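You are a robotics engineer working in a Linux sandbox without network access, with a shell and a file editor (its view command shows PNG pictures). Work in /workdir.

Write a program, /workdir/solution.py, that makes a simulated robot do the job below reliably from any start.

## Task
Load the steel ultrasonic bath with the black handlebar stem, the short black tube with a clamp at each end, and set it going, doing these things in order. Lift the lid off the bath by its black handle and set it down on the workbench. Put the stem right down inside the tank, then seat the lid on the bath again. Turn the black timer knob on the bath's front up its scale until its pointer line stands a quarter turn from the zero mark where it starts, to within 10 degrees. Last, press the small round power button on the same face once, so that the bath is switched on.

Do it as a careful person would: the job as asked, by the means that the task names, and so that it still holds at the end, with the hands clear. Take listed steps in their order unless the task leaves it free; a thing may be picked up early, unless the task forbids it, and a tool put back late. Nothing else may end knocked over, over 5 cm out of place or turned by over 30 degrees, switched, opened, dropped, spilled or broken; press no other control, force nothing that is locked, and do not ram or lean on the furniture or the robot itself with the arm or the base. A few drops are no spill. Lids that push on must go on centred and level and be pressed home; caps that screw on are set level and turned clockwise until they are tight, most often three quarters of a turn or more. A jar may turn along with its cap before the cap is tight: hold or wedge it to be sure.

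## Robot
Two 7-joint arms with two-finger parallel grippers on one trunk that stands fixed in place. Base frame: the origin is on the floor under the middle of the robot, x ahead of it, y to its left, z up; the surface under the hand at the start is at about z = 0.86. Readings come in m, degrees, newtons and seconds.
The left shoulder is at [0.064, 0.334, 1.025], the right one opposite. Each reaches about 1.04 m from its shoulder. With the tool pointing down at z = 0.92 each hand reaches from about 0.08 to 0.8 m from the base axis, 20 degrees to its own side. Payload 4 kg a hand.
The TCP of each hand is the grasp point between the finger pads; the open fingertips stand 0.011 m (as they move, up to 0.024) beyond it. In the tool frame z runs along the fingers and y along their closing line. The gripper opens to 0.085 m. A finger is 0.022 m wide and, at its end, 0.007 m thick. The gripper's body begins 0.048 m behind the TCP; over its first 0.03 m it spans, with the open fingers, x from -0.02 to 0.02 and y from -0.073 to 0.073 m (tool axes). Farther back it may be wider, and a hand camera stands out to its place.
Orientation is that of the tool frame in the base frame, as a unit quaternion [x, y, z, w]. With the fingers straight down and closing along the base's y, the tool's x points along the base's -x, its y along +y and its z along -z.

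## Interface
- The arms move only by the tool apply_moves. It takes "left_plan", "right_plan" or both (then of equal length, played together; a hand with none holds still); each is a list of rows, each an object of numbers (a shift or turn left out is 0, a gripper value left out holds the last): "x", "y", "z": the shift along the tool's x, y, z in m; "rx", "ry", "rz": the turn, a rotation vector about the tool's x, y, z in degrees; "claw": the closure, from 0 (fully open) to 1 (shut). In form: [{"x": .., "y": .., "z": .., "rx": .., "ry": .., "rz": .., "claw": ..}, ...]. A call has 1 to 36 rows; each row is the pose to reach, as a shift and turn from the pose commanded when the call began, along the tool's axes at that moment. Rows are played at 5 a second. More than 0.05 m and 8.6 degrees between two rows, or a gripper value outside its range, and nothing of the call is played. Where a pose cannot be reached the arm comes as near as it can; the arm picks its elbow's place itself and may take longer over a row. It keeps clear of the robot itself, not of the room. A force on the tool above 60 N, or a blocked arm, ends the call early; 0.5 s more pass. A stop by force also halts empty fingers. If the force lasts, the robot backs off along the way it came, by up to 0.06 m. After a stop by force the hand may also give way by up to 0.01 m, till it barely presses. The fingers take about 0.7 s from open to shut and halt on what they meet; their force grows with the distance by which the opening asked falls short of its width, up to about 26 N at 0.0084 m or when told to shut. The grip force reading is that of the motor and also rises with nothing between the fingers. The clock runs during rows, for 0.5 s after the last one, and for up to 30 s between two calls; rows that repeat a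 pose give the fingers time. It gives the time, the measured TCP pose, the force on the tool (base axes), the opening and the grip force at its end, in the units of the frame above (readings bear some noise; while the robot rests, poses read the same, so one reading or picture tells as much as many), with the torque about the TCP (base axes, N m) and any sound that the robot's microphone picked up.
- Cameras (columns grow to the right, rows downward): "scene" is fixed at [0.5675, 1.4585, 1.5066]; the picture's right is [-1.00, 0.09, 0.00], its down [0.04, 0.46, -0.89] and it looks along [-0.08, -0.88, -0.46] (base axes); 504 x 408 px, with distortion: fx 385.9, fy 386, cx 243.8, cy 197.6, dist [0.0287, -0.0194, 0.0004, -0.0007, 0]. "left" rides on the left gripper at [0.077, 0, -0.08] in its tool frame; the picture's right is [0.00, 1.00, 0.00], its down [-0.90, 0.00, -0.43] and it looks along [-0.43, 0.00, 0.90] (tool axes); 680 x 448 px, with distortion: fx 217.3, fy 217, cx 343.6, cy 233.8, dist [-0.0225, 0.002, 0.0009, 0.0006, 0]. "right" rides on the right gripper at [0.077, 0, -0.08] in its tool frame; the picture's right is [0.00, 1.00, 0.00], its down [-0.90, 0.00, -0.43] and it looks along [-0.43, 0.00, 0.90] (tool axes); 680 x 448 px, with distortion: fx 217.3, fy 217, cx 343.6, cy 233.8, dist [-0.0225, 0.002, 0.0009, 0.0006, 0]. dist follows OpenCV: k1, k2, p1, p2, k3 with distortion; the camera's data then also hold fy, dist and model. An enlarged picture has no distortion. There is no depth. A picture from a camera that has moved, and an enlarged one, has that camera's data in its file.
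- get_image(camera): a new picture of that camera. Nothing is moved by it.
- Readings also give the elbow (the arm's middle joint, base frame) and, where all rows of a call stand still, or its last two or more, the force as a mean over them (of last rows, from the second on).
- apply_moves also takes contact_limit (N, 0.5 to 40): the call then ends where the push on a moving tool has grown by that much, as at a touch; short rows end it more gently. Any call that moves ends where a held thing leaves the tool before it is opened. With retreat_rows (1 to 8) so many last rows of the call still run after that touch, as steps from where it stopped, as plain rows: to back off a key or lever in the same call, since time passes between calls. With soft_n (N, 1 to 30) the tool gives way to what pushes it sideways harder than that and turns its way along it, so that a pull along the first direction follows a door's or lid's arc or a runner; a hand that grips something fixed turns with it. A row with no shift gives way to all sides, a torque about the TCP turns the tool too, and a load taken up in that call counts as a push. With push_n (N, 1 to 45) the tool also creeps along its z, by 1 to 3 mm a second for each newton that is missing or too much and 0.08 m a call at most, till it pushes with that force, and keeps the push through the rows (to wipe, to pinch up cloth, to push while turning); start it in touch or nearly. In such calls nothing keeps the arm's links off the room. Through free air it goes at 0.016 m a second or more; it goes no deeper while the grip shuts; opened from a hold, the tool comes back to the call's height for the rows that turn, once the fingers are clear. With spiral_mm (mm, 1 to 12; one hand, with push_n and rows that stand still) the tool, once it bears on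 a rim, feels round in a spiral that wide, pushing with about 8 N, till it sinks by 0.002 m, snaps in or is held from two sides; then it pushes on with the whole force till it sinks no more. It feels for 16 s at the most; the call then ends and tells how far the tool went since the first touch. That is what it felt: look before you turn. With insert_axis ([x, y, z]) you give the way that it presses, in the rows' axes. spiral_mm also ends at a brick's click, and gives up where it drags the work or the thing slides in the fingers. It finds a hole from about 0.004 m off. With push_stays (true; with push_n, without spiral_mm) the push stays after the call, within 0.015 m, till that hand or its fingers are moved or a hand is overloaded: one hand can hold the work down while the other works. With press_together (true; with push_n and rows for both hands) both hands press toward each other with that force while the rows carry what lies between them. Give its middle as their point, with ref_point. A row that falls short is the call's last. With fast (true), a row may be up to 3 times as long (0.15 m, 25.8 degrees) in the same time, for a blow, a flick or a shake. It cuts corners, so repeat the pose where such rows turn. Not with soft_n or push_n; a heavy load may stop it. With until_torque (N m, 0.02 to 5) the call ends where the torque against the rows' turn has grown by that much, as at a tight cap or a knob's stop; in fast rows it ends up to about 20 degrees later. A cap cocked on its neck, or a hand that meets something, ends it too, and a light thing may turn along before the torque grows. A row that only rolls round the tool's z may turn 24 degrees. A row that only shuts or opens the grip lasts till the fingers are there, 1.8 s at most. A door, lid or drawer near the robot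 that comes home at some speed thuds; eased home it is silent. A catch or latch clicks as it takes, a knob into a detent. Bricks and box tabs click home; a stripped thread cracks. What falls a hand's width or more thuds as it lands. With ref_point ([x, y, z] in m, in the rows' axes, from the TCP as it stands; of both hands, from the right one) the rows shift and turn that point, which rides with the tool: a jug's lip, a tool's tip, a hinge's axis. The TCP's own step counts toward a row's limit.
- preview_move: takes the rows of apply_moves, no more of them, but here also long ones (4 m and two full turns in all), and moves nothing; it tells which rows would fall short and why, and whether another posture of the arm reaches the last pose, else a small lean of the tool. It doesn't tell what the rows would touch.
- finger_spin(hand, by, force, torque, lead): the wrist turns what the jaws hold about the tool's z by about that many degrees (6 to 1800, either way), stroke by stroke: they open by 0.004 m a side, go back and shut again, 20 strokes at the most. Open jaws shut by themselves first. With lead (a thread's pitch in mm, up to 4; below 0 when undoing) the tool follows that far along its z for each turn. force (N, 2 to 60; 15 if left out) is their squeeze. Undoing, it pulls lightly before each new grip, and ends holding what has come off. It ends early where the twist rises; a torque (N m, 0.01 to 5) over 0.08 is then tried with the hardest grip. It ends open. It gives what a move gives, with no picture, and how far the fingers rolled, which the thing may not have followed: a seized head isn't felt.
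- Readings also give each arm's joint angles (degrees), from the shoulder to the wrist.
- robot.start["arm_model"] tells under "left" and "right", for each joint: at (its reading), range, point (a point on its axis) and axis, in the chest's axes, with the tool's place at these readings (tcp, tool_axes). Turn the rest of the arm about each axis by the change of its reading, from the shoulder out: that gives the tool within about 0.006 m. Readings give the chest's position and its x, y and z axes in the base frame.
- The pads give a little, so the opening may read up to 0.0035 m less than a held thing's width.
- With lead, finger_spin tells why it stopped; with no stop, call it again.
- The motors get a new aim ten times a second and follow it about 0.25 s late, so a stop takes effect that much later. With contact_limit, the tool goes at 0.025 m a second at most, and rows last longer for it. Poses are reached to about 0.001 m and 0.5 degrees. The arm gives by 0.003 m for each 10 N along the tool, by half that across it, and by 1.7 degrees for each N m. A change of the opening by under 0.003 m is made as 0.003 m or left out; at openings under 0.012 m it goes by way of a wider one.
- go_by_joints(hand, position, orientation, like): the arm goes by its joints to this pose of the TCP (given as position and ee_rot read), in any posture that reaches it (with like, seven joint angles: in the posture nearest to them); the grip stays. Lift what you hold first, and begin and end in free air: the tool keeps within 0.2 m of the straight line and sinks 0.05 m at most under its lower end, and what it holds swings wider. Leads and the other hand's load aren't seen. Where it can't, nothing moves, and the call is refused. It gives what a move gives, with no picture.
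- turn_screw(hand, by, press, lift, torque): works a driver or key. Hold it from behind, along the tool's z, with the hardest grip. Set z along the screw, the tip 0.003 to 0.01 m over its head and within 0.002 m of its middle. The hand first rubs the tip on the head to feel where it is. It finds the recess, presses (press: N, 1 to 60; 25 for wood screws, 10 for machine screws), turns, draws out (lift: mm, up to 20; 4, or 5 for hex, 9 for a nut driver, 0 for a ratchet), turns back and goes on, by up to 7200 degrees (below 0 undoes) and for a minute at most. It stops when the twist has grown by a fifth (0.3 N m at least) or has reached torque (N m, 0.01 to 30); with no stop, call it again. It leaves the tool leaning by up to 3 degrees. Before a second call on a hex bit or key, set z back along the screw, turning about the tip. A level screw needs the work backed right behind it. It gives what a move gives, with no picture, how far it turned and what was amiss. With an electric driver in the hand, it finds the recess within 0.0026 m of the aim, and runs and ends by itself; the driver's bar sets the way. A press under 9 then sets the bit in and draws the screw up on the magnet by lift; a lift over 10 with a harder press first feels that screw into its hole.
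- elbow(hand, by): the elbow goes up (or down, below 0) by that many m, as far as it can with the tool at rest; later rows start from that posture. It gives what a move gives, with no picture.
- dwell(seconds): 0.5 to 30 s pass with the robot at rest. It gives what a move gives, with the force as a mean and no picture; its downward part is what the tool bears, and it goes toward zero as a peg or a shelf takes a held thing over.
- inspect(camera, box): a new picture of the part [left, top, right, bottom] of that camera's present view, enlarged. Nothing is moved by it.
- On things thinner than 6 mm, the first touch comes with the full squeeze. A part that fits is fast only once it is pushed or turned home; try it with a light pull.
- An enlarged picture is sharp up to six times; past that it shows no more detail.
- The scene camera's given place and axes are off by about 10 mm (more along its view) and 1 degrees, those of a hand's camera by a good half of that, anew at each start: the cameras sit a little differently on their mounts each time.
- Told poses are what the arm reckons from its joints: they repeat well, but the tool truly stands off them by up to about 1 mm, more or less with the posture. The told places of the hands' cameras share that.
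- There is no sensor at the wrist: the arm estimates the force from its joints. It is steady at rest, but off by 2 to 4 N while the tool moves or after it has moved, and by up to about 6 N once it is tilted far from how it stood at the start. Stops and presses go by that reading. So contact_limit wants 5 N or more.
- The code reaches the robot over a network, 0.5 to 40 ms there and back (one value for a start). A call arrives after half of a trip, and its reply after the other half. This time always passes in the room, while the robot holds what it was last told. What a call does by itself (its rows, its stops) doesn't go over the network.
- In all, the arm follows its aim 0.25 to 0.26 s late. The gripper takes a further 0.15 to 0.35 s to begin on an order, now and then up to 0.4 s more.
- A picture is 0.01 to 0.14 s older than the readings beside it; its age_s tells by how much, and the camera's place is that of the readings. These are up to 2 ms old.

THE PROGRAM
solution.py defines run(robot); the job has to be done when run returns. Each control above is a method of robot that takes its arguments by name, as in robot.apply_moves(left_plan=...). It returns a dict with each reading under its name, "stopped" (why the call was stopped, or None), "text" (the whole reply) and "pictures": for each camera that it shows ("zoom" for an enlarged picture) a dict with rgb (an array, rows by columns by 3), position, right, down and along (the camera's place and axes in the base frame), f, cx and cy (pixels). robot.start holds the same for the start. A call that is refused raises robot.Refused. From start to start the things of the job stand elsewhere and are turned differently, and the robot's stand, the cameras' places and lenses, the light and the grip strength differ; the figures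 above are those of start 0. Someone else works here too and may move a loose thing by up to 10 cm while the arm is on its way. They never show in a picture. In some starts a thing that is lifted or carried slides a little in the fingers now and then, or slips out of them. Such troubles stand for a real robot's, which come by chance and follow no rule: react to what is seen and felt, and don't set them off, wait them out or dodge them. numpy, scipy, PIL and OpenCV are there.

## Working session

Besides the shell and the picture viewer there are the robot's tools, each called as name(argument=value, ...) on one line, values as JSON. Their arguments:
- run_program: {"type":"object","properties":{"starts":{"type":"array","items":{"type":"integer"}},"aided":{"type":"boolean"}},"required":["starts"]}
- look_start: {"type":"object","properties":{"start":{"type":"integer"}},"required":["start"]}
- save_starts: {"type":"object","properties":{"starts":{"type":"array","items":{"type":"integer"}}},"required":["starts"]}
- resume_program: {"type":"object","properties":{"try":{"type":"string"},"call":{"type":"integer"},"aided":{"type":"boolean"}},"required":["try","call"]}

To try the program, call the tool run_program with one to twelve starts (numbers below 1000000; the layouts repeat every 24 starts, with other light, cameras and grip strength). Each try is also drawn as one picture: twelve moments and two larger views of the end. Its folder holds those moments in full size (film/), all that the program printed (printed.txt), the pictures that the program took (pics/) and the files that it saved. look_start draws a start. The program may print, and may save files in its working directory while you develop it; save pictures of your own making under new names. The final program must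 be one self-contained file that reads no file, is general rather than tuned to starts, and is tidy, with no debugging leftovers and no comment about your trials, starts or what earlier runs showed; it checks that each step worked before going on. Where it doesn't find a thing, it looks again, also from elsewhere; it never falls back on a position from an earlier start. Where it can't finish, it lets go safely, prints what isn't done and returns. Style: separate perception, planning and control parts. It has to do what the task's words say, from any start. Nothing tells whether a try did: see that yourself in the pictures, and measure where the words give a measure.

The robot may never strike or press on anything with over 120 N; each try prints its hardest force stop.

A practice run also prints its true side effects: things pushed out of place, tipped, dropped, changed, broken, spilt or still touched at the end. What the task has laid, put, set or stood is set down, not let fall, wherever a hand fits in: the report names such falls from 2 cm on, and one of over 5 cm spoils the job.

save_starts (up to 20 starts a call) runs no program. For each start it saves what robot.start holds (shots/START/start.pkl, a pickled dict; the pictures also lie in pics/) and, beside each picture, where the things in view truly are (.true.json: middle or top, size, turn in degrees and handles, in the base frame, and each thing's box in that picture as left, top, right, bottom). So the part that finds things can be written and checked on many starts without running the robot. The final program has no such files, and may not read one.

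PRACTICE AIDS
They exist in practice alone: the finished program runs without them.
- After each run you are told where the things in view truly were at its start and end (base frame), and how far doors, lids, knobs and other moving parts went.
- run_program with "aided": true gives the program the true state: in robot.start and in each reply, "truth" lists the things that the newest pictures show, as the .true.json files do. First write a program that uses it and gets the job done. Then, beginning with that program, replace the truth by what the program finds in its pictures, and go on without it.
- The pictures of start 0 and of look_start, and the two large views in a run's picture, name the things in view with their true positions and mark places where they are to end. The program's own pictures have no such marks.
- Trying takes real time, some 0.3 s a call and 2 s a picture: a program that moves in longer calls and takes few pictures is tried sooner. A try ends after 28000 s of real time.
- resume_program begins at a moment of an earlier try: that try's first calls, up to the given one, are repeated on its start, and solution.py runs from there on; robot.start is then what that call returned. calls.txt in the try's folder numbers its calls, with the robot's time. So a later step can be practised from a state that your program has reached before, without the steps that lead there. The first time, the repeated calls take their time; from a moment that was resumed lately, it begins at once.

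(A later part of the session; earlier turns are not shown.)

run_program(starts=[74,75,76,77,81,82,84,85,88,102,107,117])

```text
start 74: the program ran to its end; ended at 435 s after 224 calls; force stops 0; side effects: none; picture: runs/043_start74/film.png
truly, at the start (base frame, m): bath lid middle [0.786, -0.198, 1.056], turned -94.0 degrees; plywood workbench top [0.65, 0.4, 0.86], turned -90.0 degrees; handlebar stem middle [0.354, -0.081, 0.881], turned 20.0 degrees; ultrasonic bath middle [0.786, -0.198, 0.95], turned -94.0 degrees; ultrasonic bath timer knob middle [0.687, -0.225, 0.892], turned to 0.0 degrees (shut 0.0, open 270.0); ultrasonic bath power button middle [0.689, -0.286, 0.886], slid to -0.0 (shut 0.0, open 0.002); thickness gauge plunger middle [0.4, -0.27, 1.01], slid to -0.0 (shut 0.0, open 0.03); thickness gauge power button middle [0.38, -0.292, 0.955], slid to -0.0 (shut 0.0, open 0.003); feeler arm middle [0.551, -0.53, 1.025], turned to 105.0 degrees (shut -3.0, open 105.0); nail brush middle [0.3, 0.3, 0.877], turned 0.0 degrees
truly, at the end (base frame, m): bath lid middle [0.787, -0.197, 1.056], turned -93.0 degrees; plywood workbench top [0.65, 0.4, 0.86], turned -90.0 degrees; handlebar stem middle [0.8, -0.189, 0.941], turned -97.0 degrees; ultrasonic bath middle [0.786, -0.198, 0.95], turned -94.0 degrees; ultrasonic bath timer knob middle [0.687, -0.225, 0.892], turned to 90.5 degrees (shut 0.0, open 270.0); ultrasonic bath power button middle [0.689, -0.286, 0.886], slid to -0.0 (shut 0.0, open 0.002); thickness gauge plunger middle [0.4, -0.27, 1.01], slid to -0.0 (shut 0.0, open 0.03); thickness gauge power button middle [0.38, -0.292, 0.955], slid to -0.0 (shut 0.0, open 0.003); glazed brake pad middle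 [0.4, 0.47, 0.862], turned -90.0 degrees; shock pump handle middle [1.0, -0.13, 1.102], slid to 0.0 (shut 0.0, open 0.09); worn out brake pad middle [0.4, 0.4, 0.862], turned -90.0 degrees; nail brush middle [0.3, 0.3, 0.877], turned 0.0 degrees; feeler arm middle [0.551, -0.53, 1.025], turned to 105.0 degrees (shut -3.0, open 105.0); spray bottle trigger middle [0.98, 0.059, 1.085], turned to -0.0 degrees (shut 0.0, open 20.0); sponge middle [0.5, 0.7, 0.876]
truly, parts that move: ultrasonic bath timer knob turns from 0 (shut) to 270 (open) degrees: 0 at the start, 0 to 90.9 on the way, 90.5 at the end; ultrasonic bath power button slides from 0 (shut) to 2 (open) mm: -0 at the start, -0 to -0 on the way, -0 at the end; thickness gauge plunger slides from 0 (shut) to 30 (open) mm: -0 at the start, -0 to -0 on the way, -0 at the end; thickness gauge power button slides from 0 (shut) to 3 (open) mm: -0 at the start, -0 to -0 on the way, -0 at the end; feeler arm turns from -3 (shut) to 105 (open) degrees: 105 at the start, 105 to 105 on the way, 105 at the end; run-out handwheel turns from 0 (shut) to 360 (open) degrees: 60 at the start, 60 to 60 on the way, 60 at the end; run-out zero button slides from 0 (shut) to 3 (open) mm: -0 at the start, -0 to -0 on the way, -0 at the end; rotors drawer slides from 0 (shut) to 360 (open) mm: 0 at the start, 0 to 0 on the way, 0 at the end
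The job is done.

start 75: the program ran to its end; ended at 335 s after 174 calls; force stops 0; side effects: none; picture: runs/043_start75/film.png
truly, at the start (base frame, m): bath lid middle [0.763, -0.112, 1.056], turned -108.0 degrees; plywood workbench top [0.7, 0.45, 0.86], turned -90.0 degrees; handlebar stem middle [0.401, -0.091, 0.881], turned -96.0 degrees; ultrasonic bath middle [0.764, -0.112, 0.95], turned -108.0 degrees; ultrasonic bath timer knob middle [0.662, -0.115, 0.892], turned to 0.0 degrees (shut 0.0, open 270.0); ultrasonic bath power button middle [0.649, -0.175, 0.886], slid to -0.0 (shut 0.0, open 0.002); thickness gauge plunger middle [0.45, -0.22, 1.01], slid to -0.0 (shut 0.0, open 0.03); thickness gauge power button middle [0.43, -0.242, 0.955], slid to -0.0 (shut 0.0, open 0.003); nail brush middle [0.35, 0.35, 0.877], turned 0.0 degrees
truly, at the end (base frame, m): bath lid middle [0.767, -0.114, 1.056], turned -108.0 degrees; plywood workbench top [0.7, 0.45, 0.86], turned -90.0 degrees; handlebar stem middle [0.763, -0.112, 0.941], turned -92.0 degrees; ultrasonic bath middle [0.764, -0.112, 0.95], turned -108.0 degrees; ultrasonic bath timer knob middle [0.662, -0.115, 0.892], turned to 90.2 degrees (shut 0.0, open 270.0); ultrasonic bath power button middle [0.649, -0.175, 0.886], slid to -0.0 (shut 0.0, open 0.002); thickness gauge plunger middle [0.45, -0.22, 1.01], slid to -0.0 (shut 0.0, open 0.03); thickness gauge power button middle [0.43, -0.242, 0.955], slid to -0.0 (shut 0.0, open 0.003); nail brush middle [0.35, 0.35, 0.877], turned 0.0 degrees; glazed brake pad middle [0.45, 0.52, 0.862], turned -90.0 degrees; worn out brake pad middle [0.45, 0.45, 0.862], turned -90.0 degrees
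truly, parts that move: ultrasonic bath timer knob turns from 0 (shut) to 270 (open) degrees: 0 at the start, 0 to 91.5 on the way, 90.2 at the end; ultrasonic bath power button slides from 0 (shut) to 2 (open) mm: -0 at the start, -0 to -0 on the way, -0 at the end; thickness gauge plunger slides from 0 (shut) to 30 (open) mm: -0 at the start, -0 to -0 on the way, -0 at the end; thickness gauge power button slides from 0 (shut) to 3 (open) mm: -0 at the start, -0 to -0 on the way, -0 at the end; feeler arm turns from -3 (shut) to 105 (open) degrees: 105 at the start, 105 to 105 on the way, 105 at the end; run-out handwheel turns from 0 (shut) to 360 (open) degrees: 60 at the start, 60 to 60 on the way, 60 at the end; run-out zero button slides from 0 (shut) to 3 (open) mm: -0 at the start, -0 to -0 on the way, -0 at the end; rotors drawer slides from 0 (shut) to 360 (open) mm: 0 at the start, 0 to 0 on the way, 0 at the end
The job is done.

start 76: the program ran to its end; ended at 367 s after 197 calls; force stops 0; side effects: none; picture: runs/043_start76/film.png
truly, at the start (base frame, m): bath lid middle [0.71, -0.337, 1.056], turned -124.0 degrees; plywood workbench top [0.65, 0.3, 0.86], turned -90.0 degrees; handlebar stem middle [0.276, -0.24, 0.881], turned 109.0 degrees; ultrasonic bath middle [0.71, -0.337, 0.95], turned -124.0 degrees; ultrasonic bath timer knob middle [0.611, -0.311, 0.892], turned to 0.0 degrees (shut 0.0, open 270.0); ultrasonic bath power button middle [0.582, -0.365, 0.886], slid to -0.0 (shut 0.0, open 0.002); thickness gauge plunger middle [0.4, -0.37, 1.01], slid to -0.0 (shut 0.0, open 0.03); thickness gauge power button middle [0.38, -0.392, 0.955], slid to -0.0 (shut 0.0, open 0.003); nail brush middle [0.3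, 0.2, 0.877], turned 0.0 degrees; brake rotor middle [0.566, 0.125, 0.861], turned -90.0 degrees
truly, at the end (base frame, m): bath lid middle [0.71, -0.338, 1.056], turned -124.0 degrees; plywood workbench top [0.65, 0.3, 0.86], turned -90.0 degrees; handlebar stem middle [0.695, -0.363, 0.941], turned 63.0 degrees; ultrasonic bath middle [0.71, -0.337, 0.95], turned -124.0 degrees; ultrasonic bath timer knob middle [0.611, -0.311, 0.892], turned to 89.9 degrees (shut 0.0, open 270.0); ultrasonic bath power button middle [0.582, -0.365, 0.886], slid to -0.0 (shut 0.0, open 0.002); thickness gauge plunger middle [0.4, -0.37, 1.01], slid to -0.0 (shut 0.0, open 0.03); thickness gauge power button middle [0.38, -0.392, 0.955], slid to -0.0 (shut 0.0, open 0.003); glazed brake pad middle [0.4, 0.37, 0.862], turned -90.0 degrees; sponge middle [0.5, 0.6, 0.876]; shock pump handle middle [1.0, -0.23, 1.102], slid to 0.0 (shut 0.0, open 0.09); worn out brake pad middle [0.4, 0.3, 0.862], turned -90.0 degrees; feeler arm middle [0.551, -0.63, 1.025], turned to 105.0 degrees (shut -3.0, open 105.0); spray bottle trigger middle [0.98, -0.041, 1.085], turned to -0.0 degrees (shut 0.0, open 20.0)
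truly, parts that move: ultrasonic bath timer knob turns from 0 (shut) to 270 (open) degrees: 0 at the start, 0 to 92.1 on the way, 89.9 at the end; ultrasonic bath power button slides from 0 (shut) to 2 (open) mm: -0 at the start, -0 to -0 on the way, -0 at the end; thickness gauge plunger slides from 0 (shut) to 30 (open) mm: -0 at the start, -0 to -0 on the way, -0 at the end; thickness gauge power button slides from 0 (shut) to 3 (open) mm: -0 at the start, -0 to -0 on the way, -0 at the end; feeler arm turns from -3 (shut) to 105 (open) degrees: 105 at the start, 105 to 105 on the way, 105 at the end; run-out handwheel turns from 0 (shut) to 360 (open) degrees: 60 at the start, 60 to 60 on the way, 60 at the end; run-out zero button slides from 0 (shut) to 3 (open) mm: -0 at the start, -0 to -0 on the way, -0 at the end; shock pump handle slides from 0 (shut) to 90 (open) mm: 0 at the start, 0 to 0 on the way, 0 at the end
Trouble: the held thing has slipped out.
The job is done.

start 77: the program ran to its end; ended at 356 s after 192 calls; force stops 0; side effects: none; picture: runs/043_start77/film.png
truly, at the start (base frame, m): bath lid middle [0.732, -0.3, 1.056], turned -90.0 degrees; plywood workbench top [0.65, 0.4, 0.86], turned -90.0 degrees; handlebar stem middle [0.266, -0.144, 0.881], turned 84.0 degrees; ultrasonic bath middle [0.732, -0.3, 0.95], turned -90.0 degrees; ultrasonic bath timer knob middle [0.636, -0.334, 0.892], turned to 0.0 degrees (shut 0.0, open 270.0); ultrasonic bath power button middle [0.642, -0.395, 0.886], slid to -0.0 (shut 0.0, open 0.002); thickness gauge plunger middle [0.4, -0.27, 1.01], slid to -0.0 (shut 0.0, open 0.03); thickness gauge power button middle [0.38, -0.292, 0.955], slid to -0.0 (shut 0.0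, open 0.003); feeler arm middle [0.551, -0.53, 1.025], turned to 105.0 degrees (shut -3.0, open 105.0); run-out handwheel middle [0.368, -0.534, 0.895], turned to 60.0 degrees (shut 0.0, open 360.0); nail brush middle [0.3, 0.3, 0.877], turned 0.0 degrees
truly, at the end (base frame, m): bath lid middle [0.731, -0.3, 1.056], turned -89.0 degrees; plywood workbench top [0.65, 0.4, 0.86], turned -90.0 degrees; handlebar stem middle [0.737, -0.329, 0.941], turned 91.0 degrees; ultrasonic bath middle [0.732, -0.3, 0.95], turned -90.0 degrees; ultrasonic bath timer knob middle [0.636, -0.334, 0.892], turned to 89.9 degrees (shut 0.0, open 270.0); ultrasonic bath power button middle [0.642, -0.395, 0.886], slid to -0.0 (shut 0.0, open 0.002); feeler arm middle [0.551, -0.53, 1.025], turned to 105.0 degrees (shut -3.0, open 105.0); thickness gauge plunger middle [0.4, -0.27, 1.01], slid to -0.0 (shut 0.0, open 0.03); thickness gauge power button middle [0.38, -0.292, 0.955], slid to -0.0 (shut 0.0, open 0.003); run-out zero button middle [0.52, -0.638, 0.96], slid to -0.0 (shut 0.0, open 0.003); glazed brake pad middle [0.4, 0.47, 0.862], turned -90.0 degrees; worn out brake pad middle [0.4, 0.4, 0.862], turned -90.0 degrees; run-out handwheel middle [0.368, -0.534, 0.895], turned to 60.0 degrees (shut 0.0, open 360.0); nail brush middle [0.3, 0.3, 0.877], turned 0.0 degrees; greasy sprocket middle [0.68, -0.62, 0.861], turned -90.0 degrees; sponge middle [0.5, 0.7, 0.876]
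truly, parts that move: ultrasonic bath timer knob turns from 0 (shut) to 270 (open) degrees: 0 at the start, 0 to 89.9 on the way, 89.9 at the end; ultrasonic bath power button slides from 0 (shut) to 2 (open) mm: -0 at the start, -0 to -0 on the way, -0 at the end; thickness gauge plunger slides from 0 (shut) to 30 (open) mm: -0 at the start, -0 to -0 on the way, -0 at the end; thickness gauge power button slides from 0 (shut) to 3 (open) mm: -0 at the start, -0 to -0 on the way, -0 at the end; feeler arm turns from -3 (shut) to 105 (open) degrees: 105 at the start, 105 to 105 on the way, 105 at the end; run-out handwheel turns from 0 (shut) to 360 (open) degrees: 60 at the start, 60 to 60 on the way, 60 at the end; run-out zero button slides from 0 (shut) to 3 (open) mm: -0 at the start, -0 to -0 on the way, -0 at the end; shock pump handle slides from 0 (shut) to 90 (open) mm: 0 at the start, 0 to 0 on the way, 0 at the end
The job is done.

start 81: the program ran to its end; ended at 492 s after 266 calls; force stops 0; side effects: none; picture: runs/043_start81/film.png
truly, at the start (base frame, m): bath lid middle [0.838, -0.401, 1.056], turned -83.0 degrees; plywood workbench top [0.65, 0.35, 0.86], turned -90.0 degrees; handlebar stem middle [0.394, -0.205, 0.881], turned -155.0 degrees; ultrasonic bath middle [0.838, -0.401, 0.95], turned -83.0 degrees; ultrasonic bath timer knob middle [0.746, -0.447, 0.892], turned to 0.0 degrees (shut 0.0, open 270.0); ultrasonic bath power button middle [0.76, -0.507, 0.886], slid to -0.0 (shut 0.0, open 0.002); thickness gauge plunger middle [0.4, -0.32, 1.01], slid to -0.0 (shut 0.0, open 0.03); thickness gauge power button middle [0.38, -0.342, 0.955], slid to -0.0 (shut 0.0, open 0.003); feeler arm middle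 [0.551, -0.58, 1.025], turned to 105.0 degrees (shut -3.0, open 105.0); run-out handwheel middle [0.368, -0.584, 0.895], turned to 60.0 degrees (shut 0.0, open 360.0); nail brush middle [0.3, 0.25, 0.877], turned 0.0 degrees
truly, at the end (base frame, m): bath lid middle [0.838, -0.401, 1.056], turned -81.0 degrees; plywood workbench top [0.65, 0.35, 0.86], turned -90.0 degrees; handlebar stem middle [0.838, -0.359, 0.941], turned -123.0 degrees; ultrasonic bath middle [0.838, -0.402, 0.95], turned -83.0 degrees; ultrasonic bath timer knob middle [0.746, -0.447, 0.892], turned to 90.4 degrees (shut 0.0, open 270.0); ultrasonic bath power button middle [0.76, -0.507, 0.886], slid to -0.0 (shut 0.0, open 0.002); feeler arm middle [0.551, -0.58, 1.025], turned to 105.0 degrees (shut -3.0, open 105.0); thickness gauge plunger middle [0.4, -0.32, 1.01], slid to -0.0 (shut 0.0, open 0.03); thickness gauge power button middle [0.38, -0.342, 0.955], slid to -0.0 (shut 0.0, open 0.003); glazed brake pad middle [0.4, 0.42, 0.862], turned -90.0 degrees; shock pump handle middle [1.0, -0.18, 1.102], slid to 0.0 (shut 0.0, open 0.09); worn out brake pad middle [0.4, 0.35, 0.862], turned -90.0 degrees; run-out zero button middle [0.52, -0.688, 0.96], slid to -0.0 (shut 0.0, open 0.003); sponge middle [0.5, 0.65, 0.876]; wire brush middle [1.053, -0.518, 1.334], turned 0.0 degrees; nail brush middle [0.3, 0.25, 0.877], turned 0.0 degrees
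truly, parts that move: ultrasonic bath timer knob turns from 0 (shut) to 270 (open) degrees: 0 at the start, 0 to 90.5 on the way, 90.4 at the end; ultrasonic bath power button slides from 0 (shut) to 2 (open) mm: -0 at the start, -0 to -0 on the way, -0 at the end; thickness gauge plunger slides from 0 (shut) to 30 (open) mm: -0 at the start, -0 to -0 on the way, -0 at the end; thickness gauge power button slides from 0 (shut) to 3 (open) mm: -0 at the start, -0 to -0 on the way, -0 at the end; feeler arm turns from -3 (shut) to 105 (open) degrees: 105 at the start, 105 to 105 on the way, 105 at the end; run-out handwheel turns from 0 (shut) to 360 (open) degrees: 60 at the start, 60 to 60 on the way, 60 at the end; run-out zero button slides from 0 (shut) to 3 (open) mm: -0 at the start, -0 to -0 on the way, -0 at the end; spray bottle trigger turns from 0 (shut) to 20 (open) degrees: -0 at the start, -0 to -0 on the way, -0 at the end
Trouble: the held thing has slipped out.
Trouble: the held thing has slipped out.
The job is done.

start 82: the program ran to its end; ended at 376 s after 182 calls; force stops 0; side effects: none; picture: runs/043_start82/film.png
truly, at the start (base frame, m): bath lid middle [0.782, -0.35, 1.056], turned -90.0 degrees; plywood workbench top [0.7, 0.35, 0.86], turned -90.0 degrees; handlebar stem middle [0.409, -0.15, 0.881], turned -65.0 degrees; ultrasonic bath middle [0.782, -0.35, 0.95], turned -90.0 degrees; ultrasonic bath timer knob middle [0.686, -0.384, 0.892], turned to 0.0 degrees (shut 0.0, open 270.0); ultrasonic bath power button middle [0.692, -0.445, 0.886], slid to -0.0 (shut 0.0, open 0.002); thickness gauge plunger middle [0.45, -0.32, 1.01], slid to -0.0 (shut 0.0, open 0.03); thickness gauge power button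 middle [0.43, -0.342, 0.955], slid to -0.0 (shut 0.0, open 0.003); feeler arm middle [0.601, -0.58, 1.025], turned to 105.0 degrees (shut -3.0, open 105.0); run-out handwheel middle [0.418, -0.584, 0.895], turned to 60.0 degrees (shut 0.0, open 360.0); nail brush middle [0.35, 0.25, 0.877], turned 0.0 degrees
truly, at the end (base frame, m): bath lid middle [0.784, -0.351, 1.056], turned -90.0 degrees; plywood workbench top [0.7, 0.35, 0.86], turned -90.0 degrees; handlebar stem middle [0.798, -0.328, 0.941], turned -107.0 degrees; ultrasonic bath middle [0.782, -0.35, 0.95], turned -90.0 degrees; ultrasonic bath timer knob middle [0.686, -0.384, 0.892], turned to 90.2 degrees (shut 0.0, open 270.0); ultrasonic bath power button middle [0.692, -0.444, 0.886], slid to -0.0 (shut 0.0, open 0.002); feeler arm middle [0.601, -0.58, 1.025], turned to 105.0 degrees (shut -3.0, open 105.0); thickness gauge plunger middle [0.45, -0.32, 1.01], slid to -0.0 (shut 0.0, open 0.03); run-out zero button middle [0.57, -0.688, 0.96], slid to -0.0 (shut 0.0, open 0.003); thickness gauge power button middle [0.43, -0.342, 0.955], slid to -0.0 (shut 0.0, open 0.003); run-out handwheel middle [0.418, -0.584, 0.895], turned to 60.0 degrees (shut 0.0, open 360.0); greasy sprocket middle [0.73, -0.67, 0.861], turned -90.0 degrees; glazed brake pad middle [0.45, 0.42, 0.862], turned -90.0 degrees; worn out brake pad middle [0.45, 0.35, 0.862], turned -90.0 degrees; nail brush middle [0.35, 0.25, 0.877], turned 0.0 degrees; sponge middle [0.55, 0.65, 0.876]
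truly, parts that move: ultrasonic bath timer knob turns from 0 (shut) to 270 (open) degrees: 0 at the start, 0 to 90.3 on the way, 90.2 at the end; ultrasonic bath power button slides from 0 (shut) to 2 (open) mm: -0 at the start, -0 to -0 on the way, -0 at the end; thickness gauge plunger slides from 0 (shut) to 30 (open) mm: -0 at the start, -0 to -0 on the way, -0 at the end; thickness gauge power button slides from 0 (shut) to 3 (open) mm: -0 at the start, -0 to -0 on the way, -0 at the end; feeler arm turns from -3 (shut) to 105 (open) degrees: 105 at the start, 105 to 105 on the way, 105 at the end; run-out handwheel turns from 0 (shut) to 360 (open) degrees: 60 at the start, 60 to 60 on the way, 60 at the end; run-out zero button slides from 0 (shut) to 3 (open) mm: -0 at the start, -0 to -0 on the way, -0 at the end; shock pump handle slides from 0 (shut) to 90 (open) mm: 0 at the start, 0 to 0 on the way, 0 at the end
The job is done.

start 84: the program ran to its end; ended at 478 s after 227 calls; force stops 0; side effects: none; picture: runs/043_start84/film.png
truly, at the start (base frame, m): bath lid middle [0.758, -0.234, 1.056], turned -92.0 degrees; plywood workbench top [0.65, 0.45, 0.86], turned -90.0 degrees; handlebar stem middle [0.356, -0.089, 0.881], turned -28.0 degrees; ultrasonic bath middle [0.758, -0.234, 0.95], turned -92.0 degrees; ultrasonic bath timer knob middle [0.66, -0.264, 0.892], turned to 0.0 degrees (shut 0.0, open 270.0); ultrasonic bath power button middle [0.664, -0.325, 0.886], slid to -0.0 (shut 0.0, open 0.002); thickness gauge plunger middle [0.4, -0.22, 1.01], slid to -0.0 (shut 0.0, open 0.03); thickness gauge power button middle [0.38, -0.242, 0.955], slid to -0.0 (shut 0.0, open 0.003); feeler arm middle [0.551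, -0.48, 1.025], turned to 105.0 degrees (shut -3.0, open 105.0); run-out handwheel middle [0.367, -0.484, 0.895], turned to 60.0 degrees (shut 0.0, open 360.0)
truly, at the end (base frame, m): bath lid middle [0.761, -0.231, 1.056], turned -92.0 degrees; plywood workbench top [0.65, 0.45, 0.86], turned -90.0 degrees; handlebar stem middle [0.77, -0.234, 0.941], turned -89.0 degrees; ultrasonic bath middle [0.758, -0.234, 0.95], turned -92.0 degrees; ultrasonic bath timer knob middle [0.66, -0.264, 0.892], turned to 90.2 degrees (shut 0.0, open 270.0); ultrasonic bath power button middle [0.664, -0.325, 0.886], slid to -0.0 (shut 0.0, open 0.002); thickness gauge plunger middle [0.4, -0.22, 1.01], slid to -0.0 (shut 0.0, open 0.03); thickness gauge power button middle [0.38, -0.242, 0.955], slid to -0.0 (shut 0.0, open 0.003); feeler arm middle [0.551, -0.48, 1.025], turned to 105.0 degrees (shut -3.0, open 105.0); glazed brake pad middle [0.4, 0.52, 0.862], turned -90.0 degrees; worn out brake pad middle [0.4, 0.45, 0.862], turned -90.0 degrees; nail brush middle [0.3, 0.35, 0.877], turned 0.0 degrees; shock pump handle middle [1.0, -0.08, 1.102], slid to 0.0 (shut 0.0, open 0.09)
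truly, parts that move: ultrasonic bath timer knob turns from 0 (shut) to 270 (open) degrees: 0 at the start, 0 to 91.5 on the way, 90.2 at the end; ultrasonic bath power button slides from 0 (shut) to 2 (open) mm: -0 at the start, -0 to -0 on the way, -0 at the end; thickness gauge plunger slides from 0 (shut) to 30 (open) mm: -0 at the start, -0 to -0 on the way, -0 at the end; thickness gauge power button slides from 0 (shut) to 3 (open) mm: -0 at the start, -0 to -0 on the way, -0 at the end; feeler arm turns from -3 (shut) to 105 (open) degrees: 105 at the start, 105 to 105 on the way, 105 at the end; run-out handwheel turns from 0 (shut) to 360 (open) degrees: 60 at the start, 60 to 60 on the way, 60 at the end; run-out zero button slides from 0 (shut) to 3 (open) mm: -0 at the start, -0 to -0 on the way, -0 at the end; rotors drawer slides from 0 (shut) to 360 (open) mm: 0 at the start, 0 to 0 on the way, 0 at the end
Trouble: the tank is not where it was.
The job is done.

start 85: the program ran to its end; ended at 345 s after 171 calls; force stops 0; side effects: none; picture: runs/043_start85/film.png
truly, at the start (base frame, m): bath lid middle [0.845, -0.334, 1.056], turned -105.0 degrees; plywood workbench top [0.7, 0.35, 0.86], turned -90.0 degrees; handlebar stem middle [0.425, -0.13, 0.881], turned 29.0 degrees; ultrasonic bath middle [0.845, -0.334, 0.95], turned -105.0 degrees; ultrasonic bath timer knob middle [0.743, -0.342, 0.892], turned to 0.0 degrees (shut 0.0, open 270.0); ultrasonic bath power button middle [0.733, -0.402, 0.886], slid to -0.0 (shut 0.0, open 0.002); thickness gauge plunger middle [0.45, -0.32, 1.01], slid to -0.0 (shut 0.0, open 0.03); thickness gauge power button middle [0.43, -0.342, 0.955], slid to -0.0 (shut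 0.0, open 0.003); nail brush middle [0.35, 0.25, 0.877], turned 0.0 degrees
truly, at the end (base frame, m): bath lid middle [0.844, -0.332, 1.056], turned -103.0 degrees; plywood workbench top [0.7, 0.35, 0.86], turned -90.0 degrees; handlebar stem middle [0.867, -0.306, 0.941], turned -123.0 degrees; ultrasonic bath middle [0.844, -0.334, 0.95], turned -105.0 degrees; ultrasonic bath timer knob middle [0.743, -0.342, 0.892], turned to 90.2 degrees (shut 0.0, open 270.0); ultrasonic bath power button middle [0.733, -0.402, 0.886], slid to -0.0 (shut 0.0, open 0.002); thickness gauge plunger middle [0.45, -0.32, 1.01], slid to -0.0 (shut 0.0, open 0.03); thickness gauge power button middle [0.43, -0.342, 0.955], slid to -0.0 (shut 0.0, open 0.003); shock pump handle middle [1.05, -0.18, 1.102], slid to 0.0 (shut 0.0, open 0.09); feeler arm middle [0.601, -0.58, 1.025], turned to 105.0 degrees (shut -3.0, open 105.0); glazed brake pad middle [0.45, 0.42, 0.862], turned -90.0 degrees; worn out brake pad middle [0.45, 0.35, 0.862], turned -90.0 degrees; spray bottle trigger middle [1.03, 0.009, 1.085], turned to -0.0 degrees (shut 0.0, open 20.0); nail brush middle [0.35, 0.25, 0.877], turned 0.0 degrees; sponge middle [0.55, 0.65, 0.876]
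truly, parts that move: ultrasonic bath timer knob turns from 0 (shut) to 270 (open) degrees: 0 at the start, 0 to 90.2 on the way, 90.2 at the end; ultrasonic bath power button slides from 0 (shut) to 2 (open) mm: -0 at the start, -0 to -0 on the way, -0 at the end; thickness gauge plunger slides from 0 (shut) to 30 (open) mm: -0 at the start, -0 to -0 on the way, -0 at the end; thickness gauge power button slides from 0 (shut) to 3 (open) mm: -0 at the start, -0 to -0 on the way, -0 at the end; feeler arm turns from -3 (shut) to 105 (open) degrees: 105 at the start, 105 to 105 on the way, 105 at the end; run-out handwheel turns from 0 (shut) to 360 (open) degrees: 60 at the start, 60 to 60 on the way, 60 at the end; run-out zero button slides from 0 (shut) to 3 (open) mm: -0 at the start, -0 to -0 on the way, -0 at the end; rotors drawer slides from 0 (shut) to 360 (open) mm: 0 at the start, 0 to 0 on the way, 0 at the end
The job is done.

start 88: the program ran to its end; ended at 362 s after 175 calls; force stops 0; side effects: none; picture: runs/043_start88/film.png
truly, at the start (base frame, m): bath lid middle [0.77, -0.33, 1.056], turned -122.0 degrees; plywood workbench top [0.65, 0.4, 0.86], turned -90.0 degrees; handlebar stem middle [0.4, -0.142, 0.881], turned 46.0 degrees; ultrasonic bath middle [0.77, -0.33, 0.95], turned -122.0 degrees; ultrasonic bath timer knob middle [0.67, -0.308, 0.892], turned to 0.0 degrees (shut 0.0, open 270.0); ultrasonic bath power button middle [0.644, -0.363, 0.886], slid to -0.0 (shut 0.0, open 0.002); thickness gauge plunger middle [0.4, -0.27, 1.01], slid to -0.0 (shut 0.0, open 0.03); thickness gauge power button middle [0.38, -0.292, 0.955], slid to -0.0 (shut 0.0, open 0.003); feeler arm middle [0.551, -0.53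, 1.025], turned to 105.0 degrees (shut -3.0, open 105.0)
truly, at the end (base frame, m): bath lid middle [0.771, -0.329, 1.056], turned -121.0 degrees; plywood workbench top [0.65, 0.4, 0.86], turned -90.0 degrees; handlebar stem middle [0.757, -0.353, 0.941], turned -85.0 degrees; ultrasonic bath middle [0.77, -0.331, 0.95], turned -122.0 degrees; ultrasonic bath timer knob middle [0.67, -0.308, 0.892], turned to 90.0 degrees (shut 0.0, open 270.0); ultrasonic bath power button middle [0.644, -0.363, 0.886], slid to -0.0 (shut 0.0, open 0.002); thickness gauge plunger middle [0.4, -0.27, 1.01], slid to -0.0 (shut 0.0, open 0.03); feeler arm middle [0.551, -0.53, 1.025], turned to 105.0 degrees (shut -3.0, open 105.0); thickness gauge power button middle [0.38, -0.292, 0.955], slid to -0.0 (shut 0.0, open 0.003); glazed brake pad middle [0.4, 0.47, 0.862], turned -90.0 degrees; worn out brake pad middle [0.4, 0.4, 0.862], turned -90.0 degrees; nail brush middle [0.3, 0.3, 0.877], turned 0.0 degrees; run-out zero button middle [0.52, -0.638, 0.96], slid to -0.0 (shut 0.0, open 0.003); sponge middle [0.5, 0.7, 0.876]; shock pump handle middle [1.0, -0.13, 1.102], slid to 0.0 (shut 0.0, open 0.09); run-out handwheel middle [0.367, -0.534, 0.895], turned to 60.0 degrees (shut 0.0, open 360.0)
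truly, parts that move: ultrasonic bath timer knob turns from 0 (shut) to 270 (open) degrees: 0 at the start, 0 to 92 on the way, 90 at the end; ultrasonic bath power button slides from 0 (shut) to 2 (open) mm: -0 at the start, -0 to -0 on the way, -0 at the end; thickness gauge plunger slides from 0 (shut) to 30 (open) mm: -0 at the start, -0 to -0 on the way, -0 at the end; thickness gauge power button slides from 0 (shut) to 3 (open) mm: -0 at the start, -0 to -0 on the way, -0 at the end; feeler arm turns from -3 (shut) to 105 (open) degrees: 105 at the start, 105 to 105 on the way, 105 at the end; run-out handwheel turns from 0 (shut) to 360 (open) degrees: 60 at the start, 60 to 60 on the way, 60 at the end; run-out zero button slides from 0 (shut) to 3 (open) mm: -0 at the start, -0 to -0 on the way, -0 at the end; spray bottle trigger turns from 0 (shut) to 20 (open) degrees: -0 at the start, -0 to -0 on the way, -0 at the end
The job is done.

start 102: the program ran to its end; ended at 422 s after 234 calls; force stops 0; side effects: none; picture: runs/043_start102/film.png
truly, at the start (base frame, m): bath lid middle [0.74, 0.293, 1.056], turned -79.0 degrees; plywood workbench top [0.7, 0.95, 0.86], turned -90.0 degrees; handlebar stem middle [0.454, 0.48, 0.881], turned -14.0 degrees; ultrasonic bath middle [0.74, 0.293, 0.95], turned -80.0 degrees; ultrasonic bath timer knob middle [0.652, 0.242, 0.892], turned to 0.0 degrees (shut 0.0, open 270.0); thickness gauge plunger middle [0.45, 0.28, 1.01], slid to -0.0 (shut 0.0, open 0.03); feeler arm middle [0.601, 0.02, 1.025], turned to 105.0 degrees (shut -3.0, open 105.0); run-out handwheel middle [0.418, 0.016, 0.895], turned to 60.0 degrees (shut 0.0, open 360.0); thickness gauge power button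 middle [0.431, 0.258, 0.955], slid to -0.0 (shut 0.0, open 0.003); run-out zero button middle [0.57, -0.088, 0.96], slid to -0.0 (shut 0.0, open 0.003)
truly, at the end (base frame, m): bath lid middle [0.741, 0.295, 1.056], turned -79.0 degrees; plywood workbench top [0.7, 0.95, 0.86], turned -90.0 degrees; ultrasonic bath middle [0.741, 0.293, 0.95], turned -80.0 degrees; ultrasonic bath timer knob middle [0.652, 0.242, 0.892], turned to 90.0 degrees (shut 0.0, open 270.0); ultrasonic bath power button middle [0.669, 0.184, 0.886], slid to -0.0 (shut 0.0, open 0.002); feeler arm middle [0.601, 0.02, 1.025], turned to 105.0 degrees (shut -3.0, open 105.0); thickness gauge plunger middle [0.45, 0.28, 1.01], slid to -0.0 (shut 0.0, open 0.03); run-out handwheel middle [0.418, 0.016, 0.895], turned to 60.0 degrees (shut 0.0, open 360.0); greasy sprocket middle [0.73, -0.07, 0.861], turned -90.0 degrees; ultrasonic bath cord middle [0.985, 0.264, 0.929]
truly, parts that move: ultrasonic bath timer knob turns from 0 (shut) to 270 (open) degrees: 0 at the start, 0 to 90.1 on the way, 90 at the end; thickness gauge plunger slides from 0 (shut) to 30 (open) mm: -0 at the start, -0 to -0 on the way, -0 at the end; feeler arm turns from -3 (shut) to 105 (open) degrees: 105 at the start, 105 to 105 on the way, 105 at the end; run-out handwheel turns from 0 (shut) to 360 (open) degrees: 60 at the start, 60 to 60 on the way, 60 at the end; thickness gauge power button slides from 0 (shut) to 3 (open) mm: -0 at the start, -0 to -0 on the way, -0 at the end; run-out zero button slides from 0 (shut) to 3 (open) mm: -0 at the start, -0 to -0 on the way, -0 at the end; ultrasonic bath power button slides from 0 (shut) to 2 (open) mm: -0 at the start, -0 to -0 on the way, -0 at the end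; rags drawer slides from 0 (shut) to 360 (open) mm: 0 at the start, 0 to 0 on the way, 0 at the end
Trouble: the lid is no longer where it was.
Trouble: the held thing has slipped out.
The job is done.

start 107: the program ran to its end; ended at 322 s after 171 calls; force stops 0; side effects: none; picture: runs/043_start107/film.png
truly, at the start (base frame, m): bath lid middle [0.733, -0.238, 1.056], turned -136.0 degrees; plywood workbench top [0.65, 0.45, 0.86], turned -90.0 degrees; handlebar stem middle [0.388, -0.048, 0.881], turned -3.0 degrees; ultrasonic bath middle [0.733, -0.238, 0.95], turned -136.0 degrees; ultrasonic bath timer knob middle [0.642, -0.192, 0.892], turned to 0.0 degrees (shut 0.0, open 270.0); ultrasonic bath power button middle [0.603, -0.239, 0.886], slid to -0.0 (shut 0.0, open 0.002); thickness gauge plunger middle [0.4, -0.22, 1.01], slid to -0.0 (shut 0.0, open 0.03); thickness gauge power button middle [0.38, -0.242, 0.955], slid to -0.0 (shut 0.0, open 0.003); feeler arm middle [0.551, -0.48, 1.025], turned to 105.0 degrees (shut -3.0, open 105.0); run-out handwheel middle [0.367, -0.484, 0.895], turned to 60.0 degrees (shut 0.0, open 360.0)
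truly, at the end (base frame, m): bath lid middle [0.731, -0.238, 1.056], turned -135.0 degrees; plywood workbench top [0.65, 0.45, 0.86], turned -90.0 degrees; handlebar stem middle [0.73, -0.244, 0.941], turned 41.0 degrees; ultrasonic bath middle [0.733, -0.238, 0.95], turned -136.0 degrees; ultrasonic bath timer knob middle [0.642, -0.192, 0.892], turned to 90.1 degrees (shut 0.0, open 270.0); ultrasonic bath power button middle [0.603, -0.239, 0.886], slid to -0.0 (shut 0.0, open 0.002); thickness gauge plunger middle [0.4, -0.22, 1.01], slid to -0.0 (shut 0.0, open 0.03); shock pump handle middle [1.0, -0.08, 1.102], slid to 0.0 (shut 0.0, open 0.09); glazed brake pad middle [0.4, 0.52, 0.862], turned -90.0 degrees; thickness gauge power button middle [0.38, -0.242, 0.955], slid to -0.0 (shut 0.0, open 0.003); worn out brake pad middle [0.4, 0.45, 0.862], turned -90.0 degrees; nail brush middle [0.3, 0.35, 0.877], turned 0.0 degrees; feeler arm middle [0.551, -0.48, 1.025], turned to 105.0 degrees (shut -3.0, open 105.0); spray bottle trigger middle [0.98, 0.109, 1.085], turned to -0.0 degrees (shut 0.0, open 20.0)
truly, parts that move: ultrasonic bath timer knob turns from 0 (shut) to 270 (open) degrees: 0 at the start, 0 to 90.1 on the way, 90.1 at the end; ultrasonic bath power button slides from 0 (shut) to 2 (open) mm: -0 at the start, -0 to -0 on the way, -0 at the end; thickness gauge plunger slides from 0 (shut) to 30 (open) mm: -0 at the start, -0 to -0 on the way, -0 at the end; thickness gauge power button slides from 0 (shut) to 3 (open) mm: -0 at the start, -0 to -0 on the way, -0 at the end; feeler arm turns from -3 (shut) to 105 (open) degrees: 105 at the start, 105 to 105 on the way, 105 at the end; run-out handwheel turns from 0 (shut) to 360 (open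) degrees: 60 at the start, 60 to 60 on the way, 60 at the end; run-out zero button slides from 0 (shut) to 3 (open) mm: -0 at the start, -0 to -0 on the way, -0 at the end; shock pump handle slides from 0 (shut) to 90 (open) mm: 0 at the start, 0 to 0 on the way, 0 at the end
The job is done.

start 117: the program ran to its end; ended at 382 s after 193 calls; force stops 0; side effects: none; picture: runs/043_start117/film.png
truly, at the start (base frame, m): bath lid middle [0.806, -0.166, 1.056], turned -129.0 degrees; plywood workbench top [0.7, 0.4, 0.86], turned -90.0 degrees; handlebar stem middle [0.387, -0.069, 0.881], turned -33.0 degrees; ultrasonic bath middle [0.806, -0.166, 0.95], turned -129.0 degrees; ultrasonic bath timer knob middle [0.71, -0.131, 0.892], turned to 0.0 degrees (shut 0.0, open 270.0); thickness gauge plunger middle [0.45, -0.27, 1.01], slid to -0.0 (shut 0.0, open 0.03); thickness gauge power button middle [0.43, -0.292, 0.955], slid to -0.0 (shut 0.0, open 0.003); nail brush middle [0.35, 0.3, 0.877], turned 0.0 degrees
truly, at the end (base frame, m): bath lid middle [0.805, -0.166, 1.056], turned -129.0 degrees; plywood workbench top [0.7, 0.4, 0.86], turned -90.0 degrees; handlebar stem middle [0.798, -0.202, 0.941], turned 53.0 degrees; ultrasonic bath middle [0.806, -0.166, 0.95], turned -129.0 degrees; ultrasonic bath timer knob middle [0.71, -0.131, 0.892], turned to 90.1 degrees (shut 0.0, open 270.0); ultrasonic bath power button middle [0.676, -0.182, 0.886], slid to -0.0 (shut 0.0, open 0.002); thickness gauge plunger middle [0.45, -0.27, 1.01], slid to -0.0 (shut 0.0, open 0.03); thickness gauge power button middle [0.43, -0.292, 0.955], slid to -0.0 (shut 0.0, open 0.003); glazed brake pad middle [0.45, 0.47, 0.862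], turned -90.0 degrees; shock pump handle middle [1.05, -0.13, 1.102], slid to 0.0 (shut 0.0, open 0.09); worn out brake pad middle [0.45, 0.4, 0.862], turned -90.0 degrees; nail brush middle [0.35, 0.3, 0.877], turned 0.0 degrees; spray bottle trigger middle [1.03, 0.059, 1.085], turned to -0.0 degrees (shut 0.0, open 20.0); spray bottle middle [1.03, 0.022, 0.995], turned -90.0 degrees
truly, parts that move: ultrasonic bath timer knob turns from 0 (shut) to 270 (open) degrees: 0 at the start, 0 to 90.1 on the way, 90.1 at the end; thickness gauge plunger slides from 0 (shut) to 30 (open) mm: -0 at the start, -0 to -0 on the way, -0 at the end; thickness gauge power button slides from 0 (shut) to 3 (open) mm: -0 at the start, -0 to -0 on the way, -0 at the end; feeler arm turns from -3 (shut) to 105 (open) degrees: 105 at the start, 105 to 105 on the way, 105 at the end; run-out handwheel turns from 0 (shut) to 360 (open) degrees: 60 at the start, 60 to 60 on the way, 60 at the end; rotors drawer slides from 0 (shut) to 360 (open) mm: 0 at the start, 0 to 0 on the way, 0 at the end; ultrasonic bath power button slides from 0 (shut) to 2 (open) mm: -0 at the start, -0 to -0 on the way, -0 at the end; run-out zero button slides from 0 (shut) to 3 (open) mm: -0 at the start, -0 to -0 on the way, -0 at the end
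Trouble: the held thing has slipped out.
The job is done.
```

```bash
cd /workdir && ls runs/043_start102 runs/043_start102/film; ls runs/043_start102/pics | grep -v json | tr '\n' ' '; python - <<'EOF'
import glob, cv2, numpy as np
rows=[]
for s in [74,75,76,77,81,82,84,85,88,102,107,117]:
    z=sorted(glob.glob(f'runs/043_start{s}/pics/*zoom*.png'))
    ims=[]
    for p in (z[0], z[-1]):
        im=cv2.resize(cv2.imread(p),(300,198),interpolation=cv2.INTER_AREA)
        cv2.putText(im,f'{s} {"first" if p==z[0] else "last"} of {len(z)}',(4,16),cv2.FONT_HERSHEY_SIMPLEX,0.55,(0,255,255),2)
        ims.append(im)
    rows.append(np.hstack(ims))
cv2.imwrite('view/final_panels.png',np.vstack([np.hstack(rows[i:i+2]) for i in range(0,12,2)]))
EOF
```

```text
runs/043_start102:
calls.txt
film
film.png
pics
printed.txt
solution.py

runs/043_start102/film:
00_0s.png
01_19s.png
02_68s.png
03_88s.png
04_109s.png
05_136s.png
06_178s.png
07_214s.png
08_256s.png
09_304s.png
10_376s.png
11_422s.png
000_left.png 000_right.png 000_scene.png 001_left.png 002_right.png 006_left.png 009_left.png 011_left.png 014_left.png 016_left.png 019_left.png 021_left.png 024_left.png 026_left.png 031_left.png 039_left.png 041_left.png 068_left.png 074_left.png 082_left.png 084_left.png 092_left.png 094_left.png 108_left.png 114_left.png 121_left.png 128_left.png 135_left.png 137_left.png 149_left.png 156_left.png 158_left.png 180_left.png 186_left.png 187_zoom.png 248_left.png 249_zoom.png 250_left.png 251_zoom.png 266_left.png 268_zoom.png 
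```

View /workdir/view/final_panels.png

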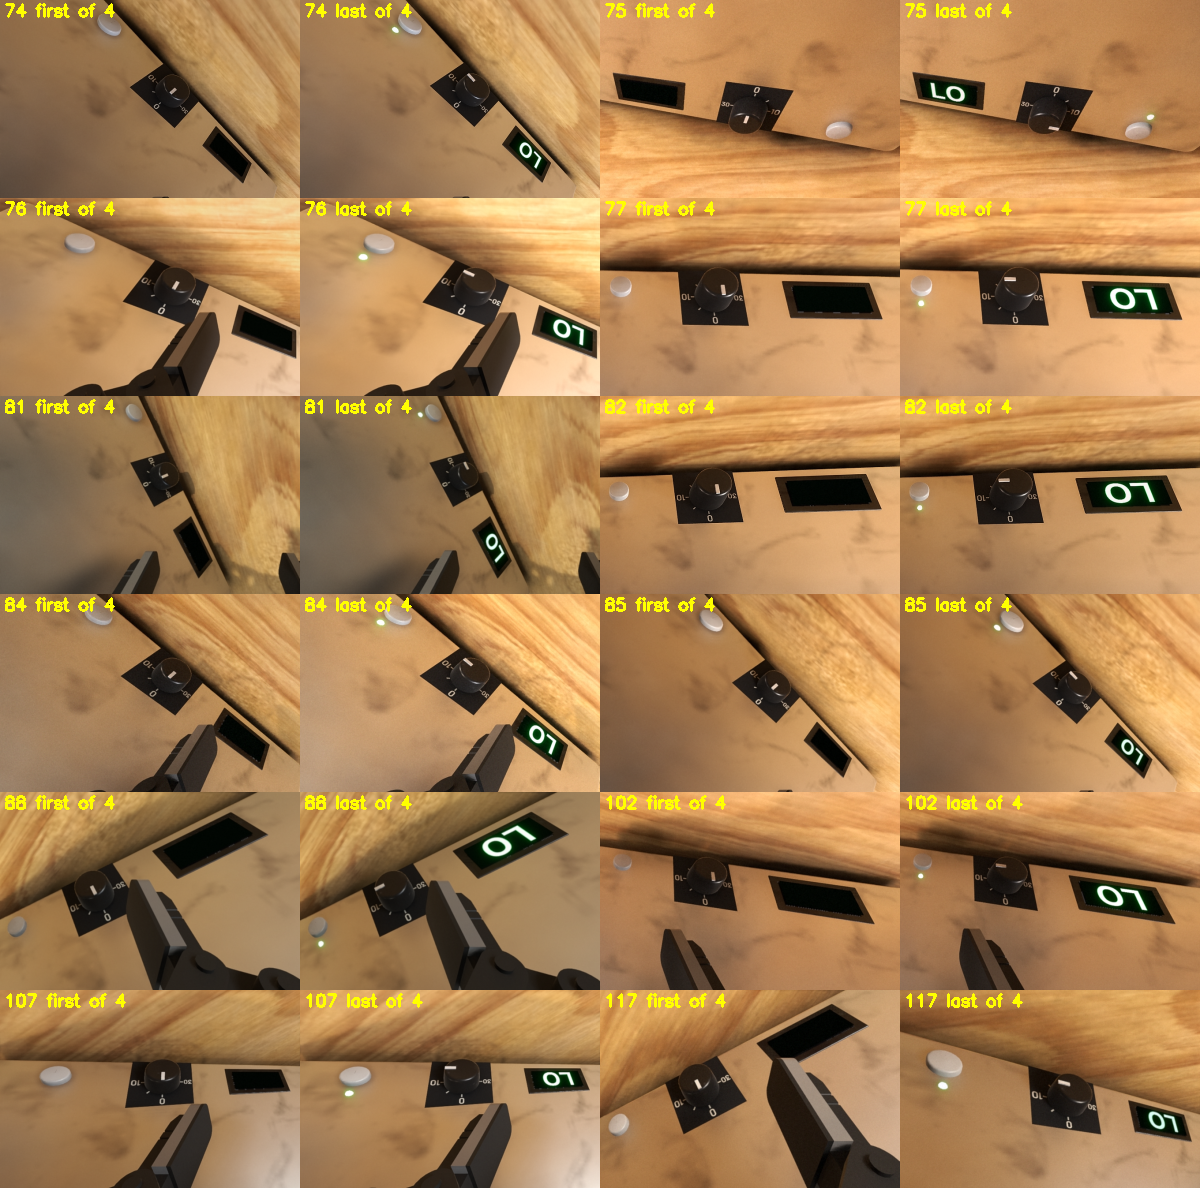

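View /workdir/runs/043_start102/film.png

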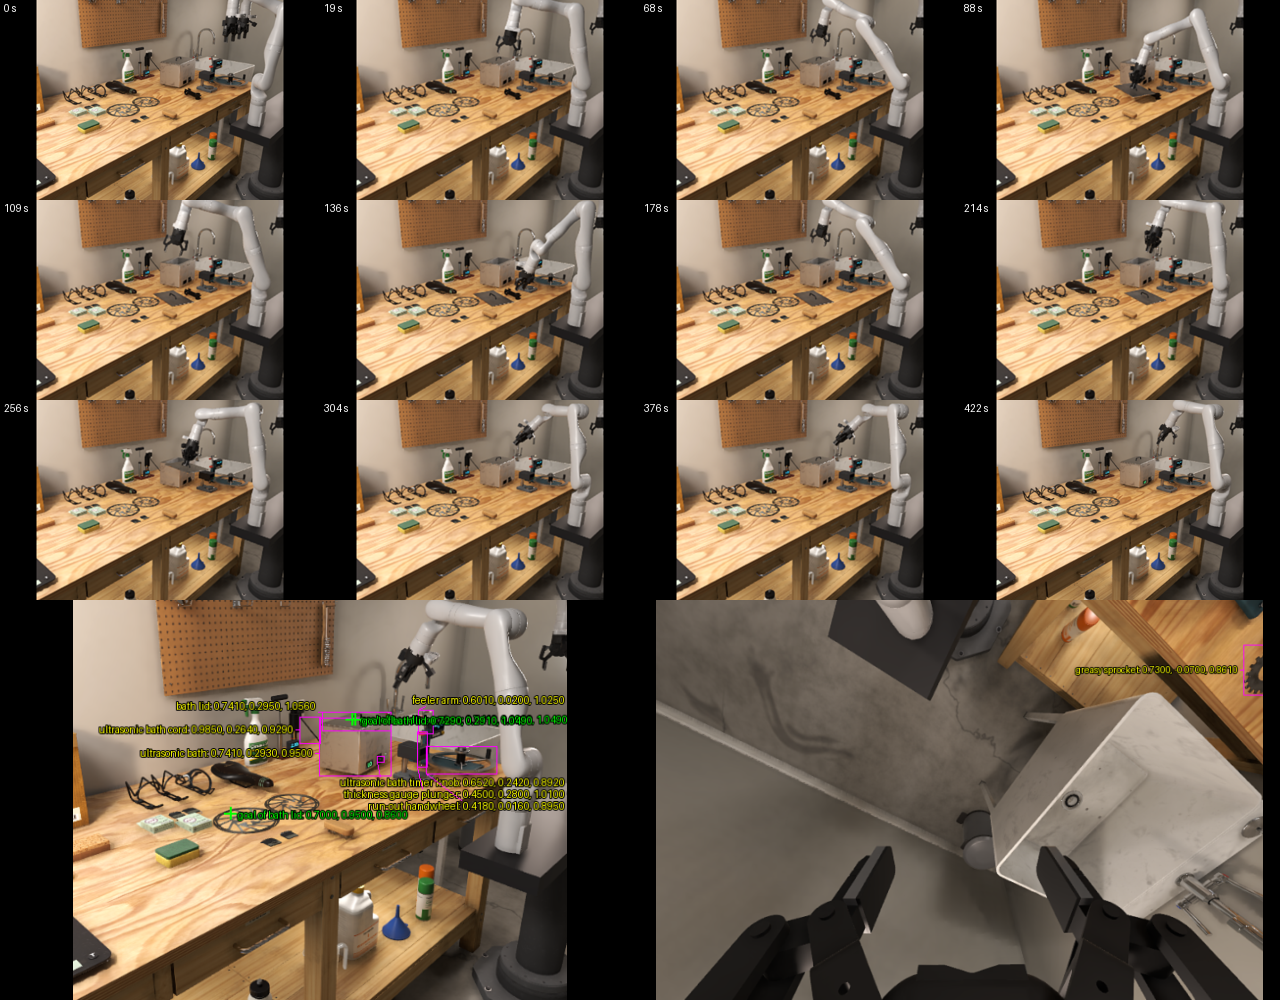

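```bash
cd /workdir && python - <<'EOF'
import glob, cv2, numpy as np, os
def sheet(s, lo, hi, n=12):
    ps=[p for p in sorted(glob.glob(f'runs/043_start{s}/pics/*.png')) if lo<=int(os.path.basename(p)[:3])<=hi and 'zoom' not in p]
    ims=[]
    for p in ps:
        im=cv2.resize(cv2.imread(p),(272,179),interpolation=cv2.INTER_AREA)
        cv2.putText(im,f'{s}:{os.path.basename(p)[:3]}',(4,16),cv2.FONT_HERSHEY_SIMPLEX,0.55,(0,255,255),2)
        ims.append(im)
    while len(ims)%6: ims.append(np.zeros_like(ims[0]))
    return np.vstack([np.hstack(ims[i:i+6]) for i in range(0,len(ims),6)])
def first_zoom(s): return int(os.path.basename(sorted(glob.glob(f'runs/043_start{s}/pics/*zoom*.png'))[0])[:3])
cv2.imwrite('view/slips_a.png',np.vstack([sheet(s,29,first_zoom(s)-2) for s in (102,76)]))
cv2.imwrite('view/slips_b.png',np.vstack([sheet(s,29,first_zoom(s)-2) for s in (81,117)]))
EOF
```

```text
(no output)
```

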